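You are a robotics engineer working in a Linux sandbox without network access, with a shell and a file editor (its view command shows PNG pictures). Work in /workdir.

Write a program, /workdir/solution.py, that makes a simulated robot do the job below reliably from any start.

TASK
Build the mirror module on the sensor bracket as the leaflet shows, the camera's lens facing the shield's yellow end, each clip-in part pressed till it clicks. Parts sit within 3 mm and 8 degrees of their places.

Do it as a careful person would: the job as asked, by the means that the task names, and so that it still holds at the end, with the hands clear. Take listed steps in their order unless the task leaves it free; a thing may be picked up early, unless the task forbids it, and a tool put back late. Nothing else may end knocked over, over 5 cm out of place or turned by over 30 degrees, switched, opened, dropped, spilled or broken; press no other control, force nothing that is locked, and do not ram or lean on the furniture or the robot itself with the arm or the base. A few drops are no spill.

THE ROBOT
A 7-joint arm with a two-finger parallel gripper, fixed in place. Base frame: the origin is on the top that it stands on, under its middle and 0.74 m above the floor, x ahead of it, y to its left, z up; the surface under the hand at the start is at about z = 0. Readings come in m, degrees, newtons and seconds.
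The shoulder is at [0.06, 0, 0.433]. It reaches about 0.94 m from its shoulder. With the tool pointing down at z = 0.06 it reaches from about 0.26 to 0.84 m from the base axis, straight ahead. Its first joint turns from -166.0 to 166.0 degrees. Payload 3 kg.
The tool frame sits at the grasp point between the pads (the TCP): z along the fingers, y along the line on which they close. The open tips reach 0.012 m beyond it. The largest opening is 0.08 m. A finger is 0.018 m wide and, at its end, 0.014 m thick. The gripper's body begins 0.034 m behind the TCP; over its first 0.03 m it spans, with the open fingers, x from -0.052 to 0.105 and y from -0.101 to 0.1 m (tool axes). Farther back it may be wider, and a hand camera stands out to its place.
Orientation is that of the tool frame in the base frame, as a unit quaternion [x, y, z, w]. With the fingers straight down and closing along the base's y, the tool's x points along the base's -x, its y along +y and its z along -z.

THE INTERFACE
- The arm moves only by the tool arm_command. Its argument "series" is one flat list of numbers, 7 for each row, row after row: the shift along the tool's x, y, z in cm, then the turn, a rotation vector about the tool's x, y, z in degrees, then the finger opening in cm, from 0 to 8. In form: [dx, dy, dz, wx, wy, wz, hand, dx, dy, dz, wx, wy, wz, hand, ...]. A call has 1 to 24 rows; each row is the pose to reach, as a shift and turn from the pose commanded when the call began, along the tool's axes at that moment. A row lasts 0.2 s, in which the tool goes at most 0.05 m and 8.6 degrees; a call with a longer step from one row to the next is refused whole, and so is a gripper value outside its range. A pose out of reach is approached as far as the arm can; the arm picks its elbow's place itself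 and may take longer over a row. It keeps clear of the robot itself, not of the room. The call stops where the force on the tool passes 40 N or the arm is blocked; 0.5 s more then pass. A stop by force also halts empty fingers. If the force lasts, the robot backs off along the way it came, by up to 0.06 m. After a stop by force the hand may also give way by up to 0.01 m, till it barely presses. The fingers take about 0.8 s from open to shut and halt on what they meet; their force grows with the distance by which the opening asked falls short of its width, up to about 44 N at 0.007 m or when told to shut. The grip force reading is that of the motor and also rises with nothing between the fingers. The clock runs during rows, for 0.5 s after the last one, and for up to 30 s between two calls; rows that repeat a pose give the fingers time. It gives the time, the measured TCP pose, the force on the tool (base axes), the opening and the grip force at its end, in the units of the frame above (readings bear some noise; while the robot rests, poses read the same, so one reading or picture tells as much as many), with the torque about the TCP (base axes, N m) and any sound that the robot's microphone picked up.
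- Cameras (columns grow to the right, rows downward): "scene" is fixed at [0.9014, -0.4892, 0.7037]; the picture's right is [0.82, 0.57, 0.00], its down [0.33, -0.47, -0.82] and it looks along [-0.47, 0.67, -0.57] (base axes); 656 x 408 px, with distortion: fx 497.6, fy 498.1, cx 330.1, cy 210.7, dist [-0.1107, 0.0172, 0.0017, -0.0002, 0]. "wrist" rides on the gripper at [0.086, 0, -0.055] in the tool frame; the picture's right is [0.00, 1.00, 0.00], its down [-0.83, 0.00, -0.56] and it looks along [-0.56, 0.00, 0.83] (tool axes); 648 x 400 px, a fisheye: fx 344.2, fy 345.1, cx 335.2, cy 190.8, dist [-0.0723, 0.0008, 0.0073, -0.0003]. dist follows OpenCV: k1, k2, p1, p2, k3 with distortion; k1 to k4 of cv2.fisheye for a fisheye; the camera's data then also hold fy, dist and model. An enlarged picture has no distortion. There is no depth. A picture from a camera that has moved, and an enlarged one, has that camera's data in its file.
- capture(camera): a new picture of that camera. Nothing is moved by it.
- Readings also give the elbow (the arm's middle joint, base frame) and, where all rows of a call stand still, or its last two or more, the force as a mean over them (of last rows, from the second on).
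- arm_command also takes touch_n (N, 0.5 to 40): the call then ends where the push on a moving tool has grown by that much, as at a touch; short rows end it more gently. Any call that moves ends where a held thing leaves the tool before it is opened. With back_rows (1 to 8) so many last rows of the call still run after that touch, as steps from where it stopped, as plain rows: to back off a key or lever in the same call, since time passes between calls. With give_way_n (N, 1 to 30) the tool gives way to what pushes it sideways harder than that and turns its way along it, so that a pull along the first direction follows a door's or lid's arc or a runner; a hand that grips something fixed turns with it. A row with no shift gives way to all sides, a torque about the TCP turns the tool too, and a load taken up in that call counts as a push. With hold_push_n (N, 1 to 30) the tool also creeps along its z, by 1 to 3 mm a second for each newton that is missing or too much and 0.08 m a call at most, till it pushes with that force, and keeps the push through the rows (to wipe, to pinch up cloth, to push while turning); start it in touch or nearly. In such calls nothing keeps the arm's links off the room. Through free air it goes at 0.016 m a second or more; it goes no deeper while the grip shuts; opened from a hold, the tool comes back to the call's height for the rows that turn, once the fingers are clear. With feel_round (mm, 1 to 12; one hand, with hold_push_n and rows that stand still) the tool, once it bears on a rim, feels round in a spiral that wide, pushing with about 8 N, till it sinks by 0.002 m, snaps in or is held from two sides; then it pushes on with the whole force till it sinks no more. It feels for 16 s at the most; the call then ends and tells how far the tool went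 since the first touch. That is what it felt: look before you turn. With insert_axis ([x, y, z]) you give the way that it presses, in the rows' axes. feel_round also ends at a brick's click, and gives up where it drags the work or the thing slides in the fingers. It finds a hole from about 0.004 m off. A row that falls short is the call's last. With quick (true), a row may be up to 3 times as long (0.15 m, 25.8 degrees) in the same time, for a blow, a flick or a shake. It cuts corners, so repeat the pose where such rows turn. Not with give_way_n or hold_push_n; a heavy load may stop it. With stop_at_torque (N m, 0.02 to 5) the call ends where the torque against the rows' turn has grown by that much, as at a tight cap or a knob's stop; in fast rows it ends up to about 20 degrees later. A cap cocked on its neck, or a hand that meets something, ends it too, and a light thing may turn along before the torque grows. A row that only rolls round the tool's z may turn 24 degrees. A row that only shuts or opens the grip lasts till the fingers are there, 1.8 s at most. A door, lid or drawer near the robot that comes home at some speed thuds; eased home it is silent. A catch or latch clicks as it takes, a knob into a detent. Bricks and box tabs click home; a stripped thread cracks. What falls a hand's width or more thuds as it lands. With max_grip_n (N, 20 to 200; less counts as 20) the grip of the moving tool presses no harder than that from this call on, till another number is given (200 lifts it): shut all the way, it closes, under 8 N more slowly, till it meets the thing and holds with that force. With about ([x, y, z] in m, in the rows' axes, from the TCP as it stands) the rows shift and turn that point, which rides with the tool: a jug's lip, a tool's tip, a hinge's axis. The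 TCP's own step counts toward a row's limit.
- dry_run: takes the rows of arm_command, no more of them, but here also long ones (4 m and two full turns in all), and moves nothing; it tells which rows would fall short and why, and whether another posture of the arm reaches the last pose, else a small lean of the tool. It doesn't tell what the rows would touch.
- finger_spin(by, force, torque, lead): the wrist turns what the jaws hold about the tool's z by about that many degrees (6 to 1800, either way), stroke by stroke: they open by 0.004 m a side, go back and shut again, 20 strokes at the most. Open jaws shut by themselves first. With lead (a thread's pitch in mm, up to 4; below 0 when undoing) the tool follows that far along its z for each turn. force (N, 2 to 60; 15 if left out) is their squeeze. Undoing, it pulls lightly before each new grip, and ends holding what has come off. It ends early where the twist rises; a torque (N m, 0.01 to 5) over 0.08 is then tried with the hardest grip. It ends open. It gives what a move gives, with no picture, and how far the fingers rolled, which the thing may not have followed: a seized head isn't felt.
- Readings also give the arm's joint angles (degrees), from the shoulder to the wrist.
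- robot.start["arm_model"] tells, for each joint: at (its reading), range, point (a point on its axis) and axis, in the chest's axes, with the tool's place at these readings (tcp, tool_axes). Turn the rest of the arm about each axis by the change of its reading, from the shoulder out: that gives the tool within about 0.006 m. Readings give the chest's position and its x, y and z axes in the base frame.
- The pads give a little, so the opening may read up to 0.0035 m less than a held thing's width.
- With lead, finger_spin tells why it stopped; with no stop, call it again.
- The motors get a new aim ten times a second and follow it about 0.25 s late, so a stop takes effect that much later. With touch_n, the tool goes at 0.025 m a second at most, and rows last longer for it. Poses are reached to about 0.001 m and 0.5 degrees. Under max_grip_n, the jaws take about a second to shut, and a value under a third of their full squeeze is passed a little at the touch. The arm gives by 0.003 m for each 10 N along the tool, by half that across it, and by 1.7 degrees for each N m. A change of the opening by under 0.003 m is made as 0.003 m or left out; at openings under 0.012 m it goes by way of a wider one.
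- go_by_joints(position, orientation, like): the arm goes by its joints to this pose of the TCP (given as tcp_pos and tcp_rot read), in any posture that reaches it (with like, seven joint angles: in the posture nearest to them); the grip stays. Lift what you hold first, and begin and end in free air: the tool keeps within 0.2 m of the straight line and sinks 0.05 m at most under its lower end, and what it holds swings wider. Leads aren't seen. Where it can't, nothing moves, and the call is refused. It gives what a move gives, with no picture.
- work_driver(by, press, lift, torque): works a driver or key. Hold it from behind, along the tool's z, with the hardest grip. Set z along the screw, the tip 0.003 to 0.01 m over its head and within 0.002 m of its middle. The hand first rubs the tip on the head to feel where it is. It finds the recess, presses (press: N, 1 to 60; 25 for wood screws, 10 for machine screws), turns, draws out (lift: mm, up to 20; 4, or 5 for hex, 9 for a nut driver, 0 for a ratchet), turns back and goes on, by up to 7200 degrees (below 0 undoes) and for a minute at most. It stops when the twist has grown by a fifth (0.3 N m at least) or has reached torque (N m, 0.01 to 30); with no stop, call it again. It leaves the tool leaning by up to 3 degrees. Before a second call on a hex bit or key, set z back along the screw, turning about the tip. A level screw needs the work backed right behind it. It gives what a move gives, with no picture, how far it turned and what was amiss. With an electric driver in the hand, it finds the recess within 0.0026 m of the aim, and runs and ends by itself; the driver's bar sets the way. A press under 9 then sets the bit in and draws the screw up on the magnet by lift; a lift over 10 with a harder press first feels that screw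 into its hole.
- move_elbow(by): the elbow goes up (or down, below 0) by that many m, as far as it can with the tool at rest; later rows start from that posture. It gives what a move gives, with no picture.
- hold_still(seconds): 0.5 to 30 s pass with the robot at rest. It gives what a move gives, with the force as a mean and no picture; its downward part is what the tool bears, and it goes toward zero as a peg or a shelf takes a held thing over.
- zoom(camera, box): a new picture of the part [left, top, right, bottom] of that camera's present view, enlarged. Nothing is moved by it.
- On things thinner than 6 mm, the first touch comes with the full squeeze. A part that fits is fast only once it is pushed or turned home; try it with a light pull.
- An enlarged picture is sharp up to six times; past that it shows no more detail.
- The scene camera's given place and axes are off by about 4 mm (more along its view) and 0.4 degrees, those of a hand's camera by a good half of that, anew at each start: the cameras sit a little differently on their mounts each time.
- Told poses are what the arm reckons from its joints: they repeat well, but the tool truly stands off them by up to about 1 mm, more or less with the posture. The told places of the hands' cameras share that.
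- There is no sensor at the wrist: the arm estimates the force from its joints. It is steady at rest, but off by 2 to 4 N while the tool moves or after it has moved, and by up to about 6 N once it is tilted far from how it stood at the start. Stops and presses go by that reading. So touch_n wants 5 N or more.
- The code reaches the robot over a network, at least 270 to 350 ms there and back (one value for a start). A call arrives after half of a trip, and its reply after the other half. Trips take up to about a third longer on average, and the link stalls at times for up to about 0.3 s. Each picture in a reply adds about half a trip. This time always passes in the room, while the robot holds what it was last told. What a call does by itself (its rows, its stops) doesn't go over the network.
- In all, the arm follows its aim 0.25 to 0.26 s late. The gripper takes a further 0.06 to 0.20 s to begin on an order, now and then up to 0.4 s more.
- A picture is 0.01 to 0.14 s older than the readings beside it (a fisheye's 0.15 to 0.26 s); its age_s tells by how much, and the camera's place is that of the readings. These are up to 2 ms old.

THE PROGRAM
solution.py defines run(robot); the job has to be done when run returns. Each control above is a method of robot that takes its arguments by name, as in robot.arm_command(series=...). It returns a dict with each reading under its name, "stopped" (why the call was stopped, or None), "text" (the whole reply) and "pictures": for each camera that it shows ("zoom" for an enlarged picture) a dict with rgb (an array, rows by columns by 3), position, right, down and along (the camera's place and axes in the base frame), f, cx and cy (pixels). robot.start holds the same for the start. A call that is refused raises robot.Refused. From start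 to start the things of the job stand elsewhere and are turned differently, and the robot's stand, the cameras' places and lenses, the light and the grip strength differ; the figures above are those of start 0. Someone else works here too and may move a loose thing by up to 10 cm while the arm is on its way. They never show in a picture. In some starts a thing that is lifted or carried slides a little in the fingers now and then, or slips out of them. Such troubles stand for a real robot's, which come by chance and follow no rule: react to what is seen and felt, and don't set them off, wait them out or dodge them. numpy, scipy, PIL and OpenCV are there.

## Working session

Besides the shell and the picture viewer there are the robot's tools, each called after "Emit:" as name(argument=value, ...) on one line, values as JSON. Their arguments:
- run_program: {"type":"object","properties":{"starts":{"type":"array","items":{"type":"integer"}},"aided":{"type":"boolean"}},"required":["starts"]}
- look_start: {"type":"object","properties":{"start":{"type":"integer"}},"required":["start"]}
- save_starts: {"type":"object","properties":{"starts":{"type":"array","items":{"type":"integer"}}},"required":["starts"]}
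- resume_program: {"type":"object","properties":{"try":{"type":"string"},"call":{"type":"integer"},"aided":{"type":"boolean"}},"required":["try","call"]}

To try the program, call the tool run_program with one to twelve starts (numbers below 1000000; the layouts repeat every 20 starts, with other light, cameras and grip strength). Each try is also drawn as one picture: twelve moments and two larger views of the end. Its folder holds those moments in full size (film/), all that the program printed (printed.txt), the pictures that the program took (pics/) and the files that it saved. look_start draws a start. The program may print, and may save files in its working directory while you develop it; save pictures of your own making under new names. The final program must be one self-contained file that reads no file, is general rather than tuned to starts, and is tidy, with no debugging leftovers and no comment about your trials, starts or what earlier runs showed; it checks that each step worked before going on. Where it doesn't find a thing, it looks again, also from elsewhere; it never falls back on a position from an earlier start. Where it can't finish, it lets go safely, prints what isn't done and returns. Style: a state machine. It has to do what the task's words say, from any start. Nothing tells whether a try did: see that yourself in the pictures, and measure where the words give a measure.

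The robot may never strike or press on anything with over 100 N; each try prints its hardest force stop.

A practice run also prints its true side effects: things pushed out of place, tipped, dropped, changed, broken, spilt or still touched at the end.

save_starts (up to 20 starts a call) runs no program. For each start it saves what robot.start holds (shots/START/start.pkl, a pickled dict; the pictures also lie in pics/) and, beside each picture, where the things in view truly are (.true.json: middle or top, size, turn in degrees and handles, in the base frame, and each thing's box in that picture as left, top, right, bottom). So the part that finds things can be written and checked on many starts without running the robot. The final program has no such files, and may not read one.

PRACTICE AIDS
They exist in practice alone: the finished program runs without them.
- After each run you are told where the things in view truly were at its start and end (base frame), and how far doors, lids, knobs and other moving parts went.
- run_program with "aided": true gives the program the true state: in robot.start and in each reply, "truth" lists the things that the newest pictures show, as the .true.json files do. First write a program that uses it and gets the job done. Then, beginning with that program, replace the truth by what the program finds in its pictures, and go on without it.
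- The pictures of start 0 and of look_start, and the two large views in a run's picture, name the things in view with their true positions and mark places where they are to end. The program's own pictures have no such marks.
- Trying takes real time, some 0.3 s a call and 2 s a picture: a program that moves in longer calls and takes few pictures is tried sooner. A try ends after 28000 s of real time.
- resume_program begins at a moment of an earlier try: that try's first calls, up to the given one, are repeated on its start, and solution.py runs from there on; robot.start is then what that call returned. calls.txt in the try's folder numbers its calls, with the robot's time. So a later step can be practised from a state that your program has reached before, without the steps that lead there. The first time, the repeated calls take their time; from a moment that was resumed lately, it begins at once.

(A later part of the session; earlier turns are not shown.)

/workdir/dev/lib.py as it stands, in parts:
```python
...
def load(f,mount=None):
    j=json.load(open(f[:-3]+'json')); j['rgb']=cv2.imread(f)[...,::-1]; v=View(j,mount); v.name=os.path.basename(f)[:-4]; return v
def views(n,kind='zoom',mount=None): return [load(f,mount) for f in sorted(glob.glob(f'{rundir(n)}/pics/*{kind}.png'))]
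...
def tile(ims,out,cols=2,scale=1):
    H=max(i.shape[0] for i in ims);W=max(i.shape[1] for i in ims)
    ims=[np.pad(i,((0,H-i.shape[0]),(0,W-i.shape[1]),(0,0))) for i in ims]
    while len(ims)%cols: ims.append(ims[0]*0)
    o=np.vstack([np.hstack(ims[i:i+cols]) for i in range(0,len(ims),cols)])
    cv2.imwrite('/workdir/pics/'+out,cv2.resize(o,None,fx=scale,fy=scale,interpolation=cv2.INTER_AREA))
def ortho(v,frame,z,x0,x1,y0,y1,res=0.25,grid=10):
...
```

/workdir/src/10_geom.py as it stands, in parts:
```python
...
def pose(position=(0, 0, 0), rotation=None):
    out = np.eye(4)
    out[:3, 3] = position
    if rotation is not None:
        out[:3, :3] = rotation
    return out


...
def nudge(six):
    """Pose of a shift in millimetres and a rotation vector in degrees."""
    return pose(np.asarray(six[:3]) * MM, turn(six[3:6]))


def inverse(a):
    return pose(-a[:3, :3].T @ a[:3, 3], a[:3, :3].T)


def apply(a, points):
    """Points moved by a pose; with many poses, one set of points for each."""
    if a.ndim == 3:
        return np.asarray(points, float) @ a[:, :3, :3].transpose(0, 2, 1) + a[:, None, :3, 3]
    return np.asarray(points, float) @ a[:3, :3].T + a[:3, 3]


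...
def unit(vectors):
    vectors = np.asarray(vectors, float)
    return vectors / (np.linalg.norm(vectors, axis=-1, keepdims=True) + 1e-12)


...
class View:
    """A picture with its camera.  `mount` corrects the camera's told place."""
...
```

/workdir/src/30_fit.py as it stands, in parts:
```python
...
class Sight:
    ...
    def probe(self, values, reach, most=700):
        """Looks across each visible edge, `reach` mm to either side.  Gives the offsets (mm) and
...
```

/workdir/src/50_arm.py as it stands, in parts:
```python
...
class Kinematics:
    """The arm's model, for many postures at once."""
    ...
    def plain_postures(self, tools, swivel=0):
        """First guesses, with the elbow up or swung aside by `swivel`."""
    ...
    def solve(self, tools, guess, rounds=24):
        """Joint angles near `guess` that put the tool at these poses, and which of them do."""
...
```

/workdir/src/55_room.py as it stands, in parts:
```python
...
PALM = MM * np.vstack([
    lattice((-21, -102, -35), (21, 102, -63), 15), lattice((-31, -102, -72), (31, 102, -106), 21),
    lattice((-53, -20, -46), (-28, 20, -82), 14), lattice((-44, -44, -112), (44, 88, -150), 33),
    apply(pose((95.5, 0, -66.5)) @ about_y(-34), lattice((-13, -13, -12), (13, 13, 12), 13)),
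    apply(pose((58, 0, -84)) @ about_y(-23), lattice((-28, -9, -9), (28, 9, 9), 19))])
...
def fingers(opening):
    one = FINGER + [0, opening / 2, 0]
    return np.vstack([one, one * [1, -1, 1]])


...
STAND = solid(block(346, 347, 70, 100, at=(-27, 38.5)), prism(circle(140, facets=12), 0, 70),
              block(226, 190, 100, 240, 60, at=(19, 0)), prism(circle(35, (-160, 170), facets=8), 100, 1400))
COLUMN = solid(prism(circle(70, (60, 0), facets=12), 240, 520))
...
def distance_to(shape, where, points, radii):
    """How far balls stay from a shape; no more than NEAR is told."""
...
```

```bash
cd /workdir && ls runs/010_start5 && cat > dev/t12.py <<'EOF'
exec(open('/workdir/dev/lib.py').read())
import re
d=pickle.load(open('/workdir/shots/5/start.pkl','rb')); K=Kinematics(d)
for x,y,z,az,lean,yaw,A,Bp,t,n in pickle.load(open(glob.glob('/workdir/runs/010_start5/**/probe.pk',recursive=True)[0],'rb')):
    m=re.search(r"\(row (\d): (.*?); short by ([\d.]+) m and ([\d.]+)",t)
    if not m or int(m[1])!=n: print((x,y,z),lean,yaw,'  --',t[18:100]); continue
    S=Bp.copy(); S[:3,3]+=unit(A[:3,3]-Bp[:3,3])*float(m[3])
    pts=np.vstack([PALM,fingers(.05)]); P=apply(S,pts); ds=distance_to(STAND,np.eye(4),P,np.zeros(len(P))); i=ds.argmin()
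    q,ok=K.solve(S[None],K.plain_postures(S[None]))
    print((x,y,z),lean,yaw,m[2][:28],S[:3,3].round(3),'clear %.1f'%(ds[i]*1000),(pts[i]*1000).round(),(P[i]*1000).round(),'col %.0f'%(1000*distance_to(COLUMN,np.eye(4),P,np.zeros(len(P))).min()),ok[0],q[0,[3,5]].round())
EOF
python3 dev/t12.py
```

```text
calls.txt
film
film.png
pics
printed.txt
probe.pk
solution.py
(0.33, 0, 0.02) 5 0 the arm would meet the robot [0.252 0.    0.02 ] clear -0.5 [113. -13. -69.] [145. -13.  99.] col 30 False [170. -30.]
(0.33, 0, 0.02) 5 90 the arm would meet the robot [0.251 0.    0.02 ] clear 7.7 [-21. 102. -49.] [154.  21.  78.] col 30 False [170. -30.]
(0.33, 0, 0.02) 5 -90 the arm would meet the robot [0.245 0.    0.02 ] clear 1.7 [ -21. -102.  -49.] [148. -21.  78.] col 30 False [171. -30.]
(0.33, 0, 0.02) 5 180   -- row 2, 3, 4 (row 2: joint 2, 7 at its end (1 is at the shoulder); short by 0.004 m
(0.33, 0, 0.02) 20 0 the arm would meet the robot [0.23 0.   0.02] clear 7.3 [100. -13. -49.] [153. -13. 100.] col 30 True [168.  -8.]
(0.33, 0, 0.02) 20 90 the arm would meet the robot [0.228 0.    0.02 ] clear -1.9 [-21. 102. -35.] [144.  21.  88.] col 30 True [168.  -9.]
(0.33, 0, 0.02) 20 -90 the arm would meet the robot [0.228 0.    0.02 ] clear -1.9 [ -21. -102.  -35.] [144. -21.  88.] col 30 True [168.  -9.]
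(0.33, 0, 0.02) 20 180 the arm would meet the robot [0.182 0.    0.02 ] clear 1.9 [-53. -20. -46.] [148.  20.  81.] col 30 True [172. -19.]
(0.33, 0, 0.02) 35 0 the arm would meet the robot [0.208 0.    0.02 ] clear 19.5 [100. -13. -49.] [155. -13. 117.] col 30 True [163.  13.]
(0.33, 0, 0.02) 35 90 the arm would meet the robot [0.205 0.    0.02 ] clear 7.2 [-21. 102. -35.] [142.  21. 107.] col 30 True [164.  12.]
(0.33, 0, 0.02) 35 -90 the arm would meet the robot [0.205 0.    0.02 ] clear 7.2 [ -21. -102.  -35.] [142. -21. 107.] col 30 True [164.  12.]
(0.33, 0, 0.02) 35 180 the arm would meet the robot [0.166 0.    0.02 ] clear 3.0 [-53. -20. -46.] [149.  20.  88.] col 30 True [168.   5.]
(0.33, 0, 0.02) 45 0 the arm would meet the robot [0.188 0.    0.02 ] clear 20.4 [100. -13. -49.] [152. -13. 125.] col 30 True [159.  24.]
(0.33, 0, 0.02) 45 90 the arm would meet the robot [0.191 0.    0.02 ] clear 10.3 [-21.  87. -35.] [154.  21. 107.] col 30 True [159.  25.]
(0.33, 0, 0.02) 45 -90 the arm would meet the robot [0.191 0.    0.02 ] clear 10.3 [-21. -87. -35.] [154. -21. 107.] col 30 True [159.  25.]
(0.33, 0, 0.02) 45 180 the arm would meet the robot [0.153 0.    0.02 ] clear 2.1 [-53. -20. -46.] [148.  20.  90.] col 30 True [164.  18.]
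(0.33, 0.15, 0.02) 5 0 the arm would meet the robot [0.251 0.15  0.02 ] clear -1.2 [113. -13. -69.] [144. 137.  99.] col 30 True [165. -23.]
(0.33, 0.15, 0.02) 5 90 the arm would meet the robot [0.244 0.15  0.02 ] clear 0.7 [-21. 102. -49.] [147. 171.  78.] col 30 True [166. -25.]
(0.33, 0.15, 0.02) 5 -90 the arm would meet the robot [0.245 0.15  0.02 ] clear 1.7 [ -21. -102.  -49.] [148. 129.  78.] col 30 True [165. -25.]
(0.33, 0.15, 0.02) 5 180   -- row 2, 4 (row 2: joint 7 at its end (1 is at the shoulder); short by 0.001 m and 1
(0.33, 0.15, 0.02) 20 0 the arm would meet the robot [0.222 0.15  0.02 ] clear 0.4 [100. -13. -49.] [145. 137. 100.] col 30 True [162.  -5.]
(0.33, 0.15, 0.02) 20 90 the arm would meet the robot [0.227 0.15  0.02 ] clear -2.9 [-21. 102. -35.] [143. 171.  88.] col 30 True [162.  -4.]
(0.33, 0.15, 0.02) 20 -90 the arm would meet the robot [0.227 0.15  0.02 ] clear -2.9 [ -21. -102.  -35.] [143. 129.  88.] col 30 True [162.  -4.]
(0.33, 0.15, 0.02) 20 180 the arm would meet the robot [0.182 0.15  0.02 ] clear 1.9 [-53. -20. -46.] [148. 170.  81.] col 30 True [166. -12.]
(0.33, 0.15, 0.02) 35 0 the arm would meet the robot [0.139 0.15  0.02 ] clear 3.9 [  21. -102.  -49.] [150.  48.  72.] col 30 True [161.   8.]
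(0.33, 0.15, 0.02) 35 90 the arm would meet the robot [0.205 0.15  0.02 ] clear 7.2 [-21. 102. -35.] [142. 171. 107.] col 30 True [157.  17.]
(0.33, 0.15, 0.02) 35 -90 the arm would meet the robot [0.205 0.15  0.02 ] clear 7.2 [ -21. -102.  -35.] [142. 129. 107.] col 30 True [157.  17.]
(0.33, 0.15, 0.02) 35 180   -- row 2, 3, 4 (row 2: joint 7 at its end (1 is at the shoulder); short by 0.003 m an
(0.33, 0.15, 0.02) 45 0 the arm would meet the robot [0.128 0.15  0.02 ] clear 1.9 [  21. -102.  -49.] [148.  48.  69.] col 30 True [158.  23.]
(0.33, 0.15, 0.02) 45 90 the arm would meet the robot [0.182 0.15  0.02 ] clear 6.6 [-21.  87. -35.] [145. 171. 107.] col 30 True [153.  29.]
(0.33, 0.15, 0.02) 45 -90 the arm would meet the robot [0.182 0.15  0.02 ] clear 6.6 [-21. -87. -35.] [145. 129. 107.] col 30 True [154.  29.]
(0.33, 0.15, 0.02) 45 180   -- row 2, 3, 4 (row 2: joint 2, 7 at its end (1 is at the shoulder); short by 0.002 m
(0.33, 0, 0.08) 5 0   -- row 1, 2, 3 (row 1: the arm would meet the robot's body; short by 0.054 m and 0.0 
(0.33, 0, 0.08) 5 90   -- row 1, 2, 3 (row 1: the arm would meet the robot's body; short by 0.054 m and 29.0
(0.33, 0, 0.08) 5 -90   -- row 1, 2, 3 (row 1: the arm would meet the robot's body; short by 0.054 m and 29.0
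(0.33, 0, 0.08) 5 180   -- row 1, 2, 3, 4 (row 1: the arm would meet the robot's body; short by 0.034 m and 2
(0.33, 0, 0.08) 20 0 joint 4 at its end (1 is at  [0.241 0.    0.08 ] clear 26.5 [113. -13. -69.] [158. -13. 184.] col 30 True [172.   7.]
(0.33, 0, 0.08) 20 90 the arm would meet the robot [0.241 0.    0.08 ] clear 25.1 [-21. 102. -35.] [157.  21. 148.] col 30 True [172.   7.]
(0.33, 0, 0.08) 20 -90 joint 4 at its end (1 is at  [0.241 0.    0.08 ] clear 25.1 [ -21. -102.  -35.] [157. -21. 148.] col 30 False [172.   7.]
(0.33, 0, 0.08) 20 180   -- row 2, 3, 4 (row 2: joint 7 at its end (1 is at the shoulder); short by 0.001 m an
(0.33, 0, 0.08) 35 0 the arm would meet the robot [0.213 0.    0.08 ] clear 27.7 [100. -13. -49.] [160. -13. 177.] col 30 True [169.  23.]
(0.33, 0, 0.08) 35 90 the arm would meet the robot [0.221 0.    0.08 ] clear 25.5 [-21. 102. -35.] [158.  21. 167.] col 30 True [168.  24.]
(0.33, 0, 0.08) 35 -90 the arm would meet the robot [0.221 0.    0.08 ] clear 25.5 [ -21. -102.  -35.] [158. -21. 167.] col 30 True [168.  24.]
(0.33, 0, 0.08) 35 180   -- row 2, 3, 4 (row 2: joint 2, 7 at its end (1 is at the shoulder); short by 0.001 m
(0.33, 0, 0.08) 45 0 the arm would meet the robot [0.194 0.    0.08 ] clear 26.4 [100. -13. -49.] [158. -13. 185.] col 30 True [165.  34.]
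(0.33, 0, 0.08) 45 90 the arm would meet the robot [0.203 0.    0.08 ] clear 20.9 [-9. 39. 12.] [167.   9.  99.] col 30 True [164.  35.]
(0.33, 0, 0.08) 45 -90 the arm would meet the robot [0.205 0.    0.08 ] clear 22.9 [ -9. -39.  12.] [169.  -9.  99.] col 30 True [164.  35.]
(0.33, 0, 0.08) 45 180 the arm would meet the robot [0.166 0.    0.08 ] clear 5.2 [-9. 25. 12.] [151. -25.  78.] col 30 True [169.  30.]
(0.06, -0.33, 0.02) 5 0 the arm would meet the robot [ 0.06  -0.235  0.02 ] clear -1.2 [113. -13. -69.] [  47. -128.   99.] col 30 True [166. -23.]
(0.06, -0.33, 0.02) 5 90 the arm would meet the robot [ 0.06  -0.229  0.02 ] clear -3.3 [-21. 102. -49.] [  81. -132.   78.] col 30 True [167. -24.]
(0.06, -0.33, 0.02) 5 -90 the arm would meet the robot [ 0.06  -0.229  0.02 ] clear -3.3 [ -21. -102.  -49.] [  39. -132.   78.] col 30 True [167. -24.]
(0.06, -0.33, 0.02) 5 180 the arm would meet the robot [ 0.06 -0.18  0.02] clear -2.7 [-53. -20. -58.] [  80. -132.   82.] col 30 False [172. -30.]
(0.06, -0.33, 0.02) 20 0 the arm would meet the robot [ 0.06  -0.205  0.02 ] clear 0.4 [100. -13. -49.] [  47. -128.  100.] col 30 True [164.  -2.]
(0.06, -0.33, 0.02) 20 90 the arm would meet the robot [ 0.06  -0.212  0.02 ] clear -6.9 [-21. 102. -35.] [  81. -128.   88.] col 30 True [163.  -1.]
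(0.06, -0.33, 0.02) 20 -90 the arm would meet the robot [ 0.06  -0.212  0.02 ] clear -6.9 [ -21. -102.  -35.] [  39. -128.   88.] col 30 True [163.  -1.]
(0.06, -0.33, 0.02) 20 180   -- row 2, 3, 4 (row 2: joint 7 at its end (1 is at the shoulder); short by 0.001 m an
(0.06, -0.33, 0.02) 35 0 the arm would meet the robot [ 0.06 -0.14  0.02] clear -8.3 [  9. -39.  12.] [  21. -126.   15.] col 30 True [164.  11.]
(0.06, -0.33, 0.02) 35 90 the arm would meet the robot [ 0.06  -0.187  0.02 ] clear 0.5 [-21.  87. -35.] [  81. -135.   99.] col 30 True [158.  19.]
(0.06, -0.33, 0.02) 35 -90 the arm would meet the robot [ 0.06  -0.188  0.02 ] clear 1.5 [-21. -87. -35.] [  39. -136.   99.] col 30 True [158.  19.]
(0.06, -0.33, 0.02) 35 180 the arm would meet the robot [ 0.06  -0.148  0.02 ] clear -4.0 [-53. -20. -46.] [  80. -131.   88.] col 30 True [163.  13.]
(0.06, -0.33, 0.02) 45 0 the arm would meet the robot [ 0.06  -0.121  0.02 ] clear -21.1 [  9. -39.   3.] [  21. -113.   24.] col 30 True [160.  23.]
(0.06, -0.33, 0.02) 45 90 the arm would meet the robot [ 0.06  -0.166  0.02 ] clear 3.5 [ 9. 39. 12.] [  51. -130.   39.] col 30 True [154.  30.]
(0.06, -0.33, 0.02) 45 -90 the arm would meet the robot [ 0.06  -0.166  0.02 ] clear 3.5 [ -9. -39.  12.] [  51. -130.   39.] col 30 True [154.  30.]
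(0.06, -0.33, 0.02) 45 180   -- row 2, 3, 4 (row 2: joint 2, 7 at its end (1 is at the shoulder); short by 0.002 m
(0.06, 0.4, 0.02) 5 0 the arm would meet the robot [0.06  0.321 0.02 ] clear 2.5 [113. -13. -69.] [ 73. 214.  99.] col 30 True [155.  -9.]
(0.06, 0.4, 0.02) 5 90 the arm would meet the robot [0.06  0.314 0.02 ] clear 4.7 [-21. 102. -49.] [ 39. 217.  78.] col 30 True [156. -10.]
(0.06, 0.4, 0.02) 5 -90 the arm would meet the robot [0.06  0.314 0.02 ] clear 4.7 [ -21. -102.  -49.] [ 81. 217.  78.] col 30 True [156. -10.]
(0.06, 0.4, 0.02) 5 180 the arm would meet the robot [0.06  0.266 0.02 ] clear 5.2 [-53. -20. -46.] [ 40. 217.  70.] col 30 True [162. -18.]
(0.06, 0.4, 0.02) 20 0 the arm would meet the robot [0.06  0.292 0.02 ] clear 3.3 [100. -13. -49.] [ 73. 215. 100.] col 30 True [152.  11.]
(0.06, 0.4, 0.02) 20 90 the arm would meet the robot [0.06  0.297 0.02 ] clear 1.1 [-21. 102. -35.] [ 39. 213.  88.] col 30 True [151.  12.]
(0.06, 0.4, 0.02) 20 -90 the arm would meet the robot [0.06  0.297 0.02 ] clear 1.1 [ -21. -102.  -35.] [ 81. 213.  88.] col 30 True [151.  12.]
(0.06, 0.4, 0.02) 20 180 the arm would meet the robot [0.06  0.252 0.02 ] clear 5.9 [-53. -20. -46.] [ 40. 218.  81.] col 30 True [158.   6.]
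(0.06, 0.4, 0.02) 35 0 the arm would meet the robot [0.06  0.207 0.02 ] clear 5.9 [ 21. -73. -49.] [133. 218.  72.] col 30 True [155.  22.]
(0.06, 0.4, 0.02) 35 90 the arm would meet the robot [0.06  0.274 0.02 ] clear 7.2 [-21. 102. -35.] [ 39. 211. 107.] col 30 True [145.  31.]
(0.06, 0.4, 0.02) 35 -90 the arm would meet the robot [0.06  0.274 0.02 ] clear 7.2 [ -21. -102.  -35.] [ 81. 211. 107.] col 30 True [145.  31.]
(0.06, 0.4, 0.02) 35 180 the arm would meet the robot [0.06  0.235 0.02 ] clear 6.0 [-53. -20. -46.] [ 40. 218.  88.] col 30 True [151.  26.]
(0.06, 0.4, 0.02) 45 0 the arm would meet the robot [0.06  0.197 0.02 ] clear 4.8 [ 21. -73. -49.] [133. 217.  69.] col 30 True [150.  35.]
(0.06, 0.4, 0.02) 45 90 the arm would meet the robot [0.06 0.25 0.02] clear 6.6 [-21.  87. -35.] [ 39. 213. 107.] col 30 True [142.  42.]
(0.06, 0.4, 0.02) 45 -90 the arm would meet the robot [0.06 0.25 0.02] clear 6.6 [-21. -87. -35.] [ 81. 213. 107.] col 30 True [142.  42.]
(0.06, 0.4, 0.02) 45 180 the arm would meet the robot [0.06  0.222 0.02 ] clear 5.1 [-53. -20. -46.] [ 40. 217.  90.] col 30 True [146.  38.]
(0.33, 0, 0.15) 20 0 joint 4 at its end (1 is at  [0.235 0.    0.15 ] clear 23.5 [106. -13. -59.] [155. -13. 242.] col 22 False [172.  31.]
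(0.33, 0, 0.15) 20 90 joint 4 at its end (1 is at  [0.236 0.    0.15 ] clear 20.1 [-21. 102. -35.] [152.  21. 218.] col 28 False [172.  31.]
(0.33, 0, 0.15) 20 -90 joint 4 at its end (1 is at  [0.235 0.    0.15 ] clear 19.1 [ -21. -102.  -35.] [151. -21. 218.] col 27 False [172.  31.]
(0.33, 0, 0.15) 20 180   -- row 2, 3, 4 (row 2: joint 2, 7 at its end (1 is at the shoulder); short by 0.002 m
(0.33, 0, 0.15) 35 0 the arm would meet the robot [0.179 0.    0.15 ] clear 7.5 [100. -13. -49.] [126. -13. 247.] col -4 False [172.  42.]
(0.33, 0, 0.15) 35 90 joint 4 at its end (1 is at  [0.217 0.    0.15 ] clear 21.5 [-21. 102. -35.] [154.  21. 237.] col 25 False [172.  40.]
(0.33, 0, 0.15) 35 -90 joint 4 at its end (1 is at  [0.217 0.    0.15 ] clear 21.5 [ -21. -102.  -35.] [154. -21. 237.] col 25 False [172.  40.]
(0.33, 0, 0.15) 35 180   -- row 2, 3, 4 (row 2: joint 2, 7 at its end (1 is at the shoulder); short by 0.002 m
(0.33, 0, 0.15) 45 0 joint 4 at its end (1 is at  [0.175 0.    0.15 ] clear 17.0 [100. -13. -49.] [139. -13. 255.] col 9 False [172.  47.]
(0.33, 0, 0.15) 45 90 the arm would meet the robot [0.209 0.    0.15 ] clear 30.0 [ -21. -102.  -35.] [306.  21. 103.] col 30 True [168.  49.]
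(0.33, 0, 0.15) 45 -90 the arm would meet the robot [0.209 0.    0.15 ] clear 30.0 [ -21. -102.  -35.] [162. -21. 247.] col 30 True [168.  49.]
(0.33, 0, 0.15) 45 180   -- row 3, 4 (row 3: joint 2, 7 at its end (1 is at the shoulder); short by 0.028 m an
```

```bash
cd /workdir && cat > dev/t13.py <<'EOF'
exec(open('/workdir/dev/lib.py').read())
c=pickle.load(open('/workdir/dev/cal1.pk','rb')); print(type(c), c if not isinstance(c,dict) else c.keys())
mount=nudge([-1.6,1.4,1.5,-.05,-.2,.03])
V=views(8,'zoom',mount); print(len(V))
ims=[]
CAM=pose((.086,0,-.055),Rotation.from_matrix(np.array([[0,1,0],[-.8268,0,-.5626],[-.5626,0,.8268]]).T).as_matrix())
for i in (2,):
    v=V[i]; T=v.told@inverse(CAM)
    F=T@pose(rotation=np.array([[0,1,0],[0,0,-1],[-1,0,0.]]).T)
    ims.append(ortho(v,F,-9,-45,45,-20,45,res=.12,grid=5))
d=pickle.load(open('/workdir/shots/0/start.pkl','rb')); v=View(d['pictures']['wrist'],mount); T=v.told@inverse(CAM)
F=T@pose(rotation=np.array([[0,1,0],[0,0,-1],[-1,0,0.]]).T)
ims.append(ortho(v,F,-9,20,90,-20,45,res=.12,grid=5))
tile(ims,'a.png',2)
tile([v.rgb[...,::-1] for v in V],'b.png',5,.48)
EOF
python3 dev/t13.py
```

```text
<class 'tuple'> (array([ 0.128,  0.039, -0.024, -1.592,  1.397,  1.529, -0.054, -0.197,  0.03 ,  0.084,  0.361,  0.152, -0.204, -0.08 , -0.109,  0.196, -0.078,  0.03 , -0.03 , -0.2  ,
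        0.103,  0.277, -0.015,  0.238, -0.475, -0.021,  0.051,  0.285,  0.016, -0.145, -0.134,  0.016, -0.289]), array([[ 1.   ,  0.001,  0.   ,  0.441],
       [-0.001,  1.   ,  0.   ,  0.275],
       [ 0.   ,  0.   ,  1.   ,  0.   ],
       [ 0.   ,  0.   ,  0.   ,  1.   ]]))
14
```

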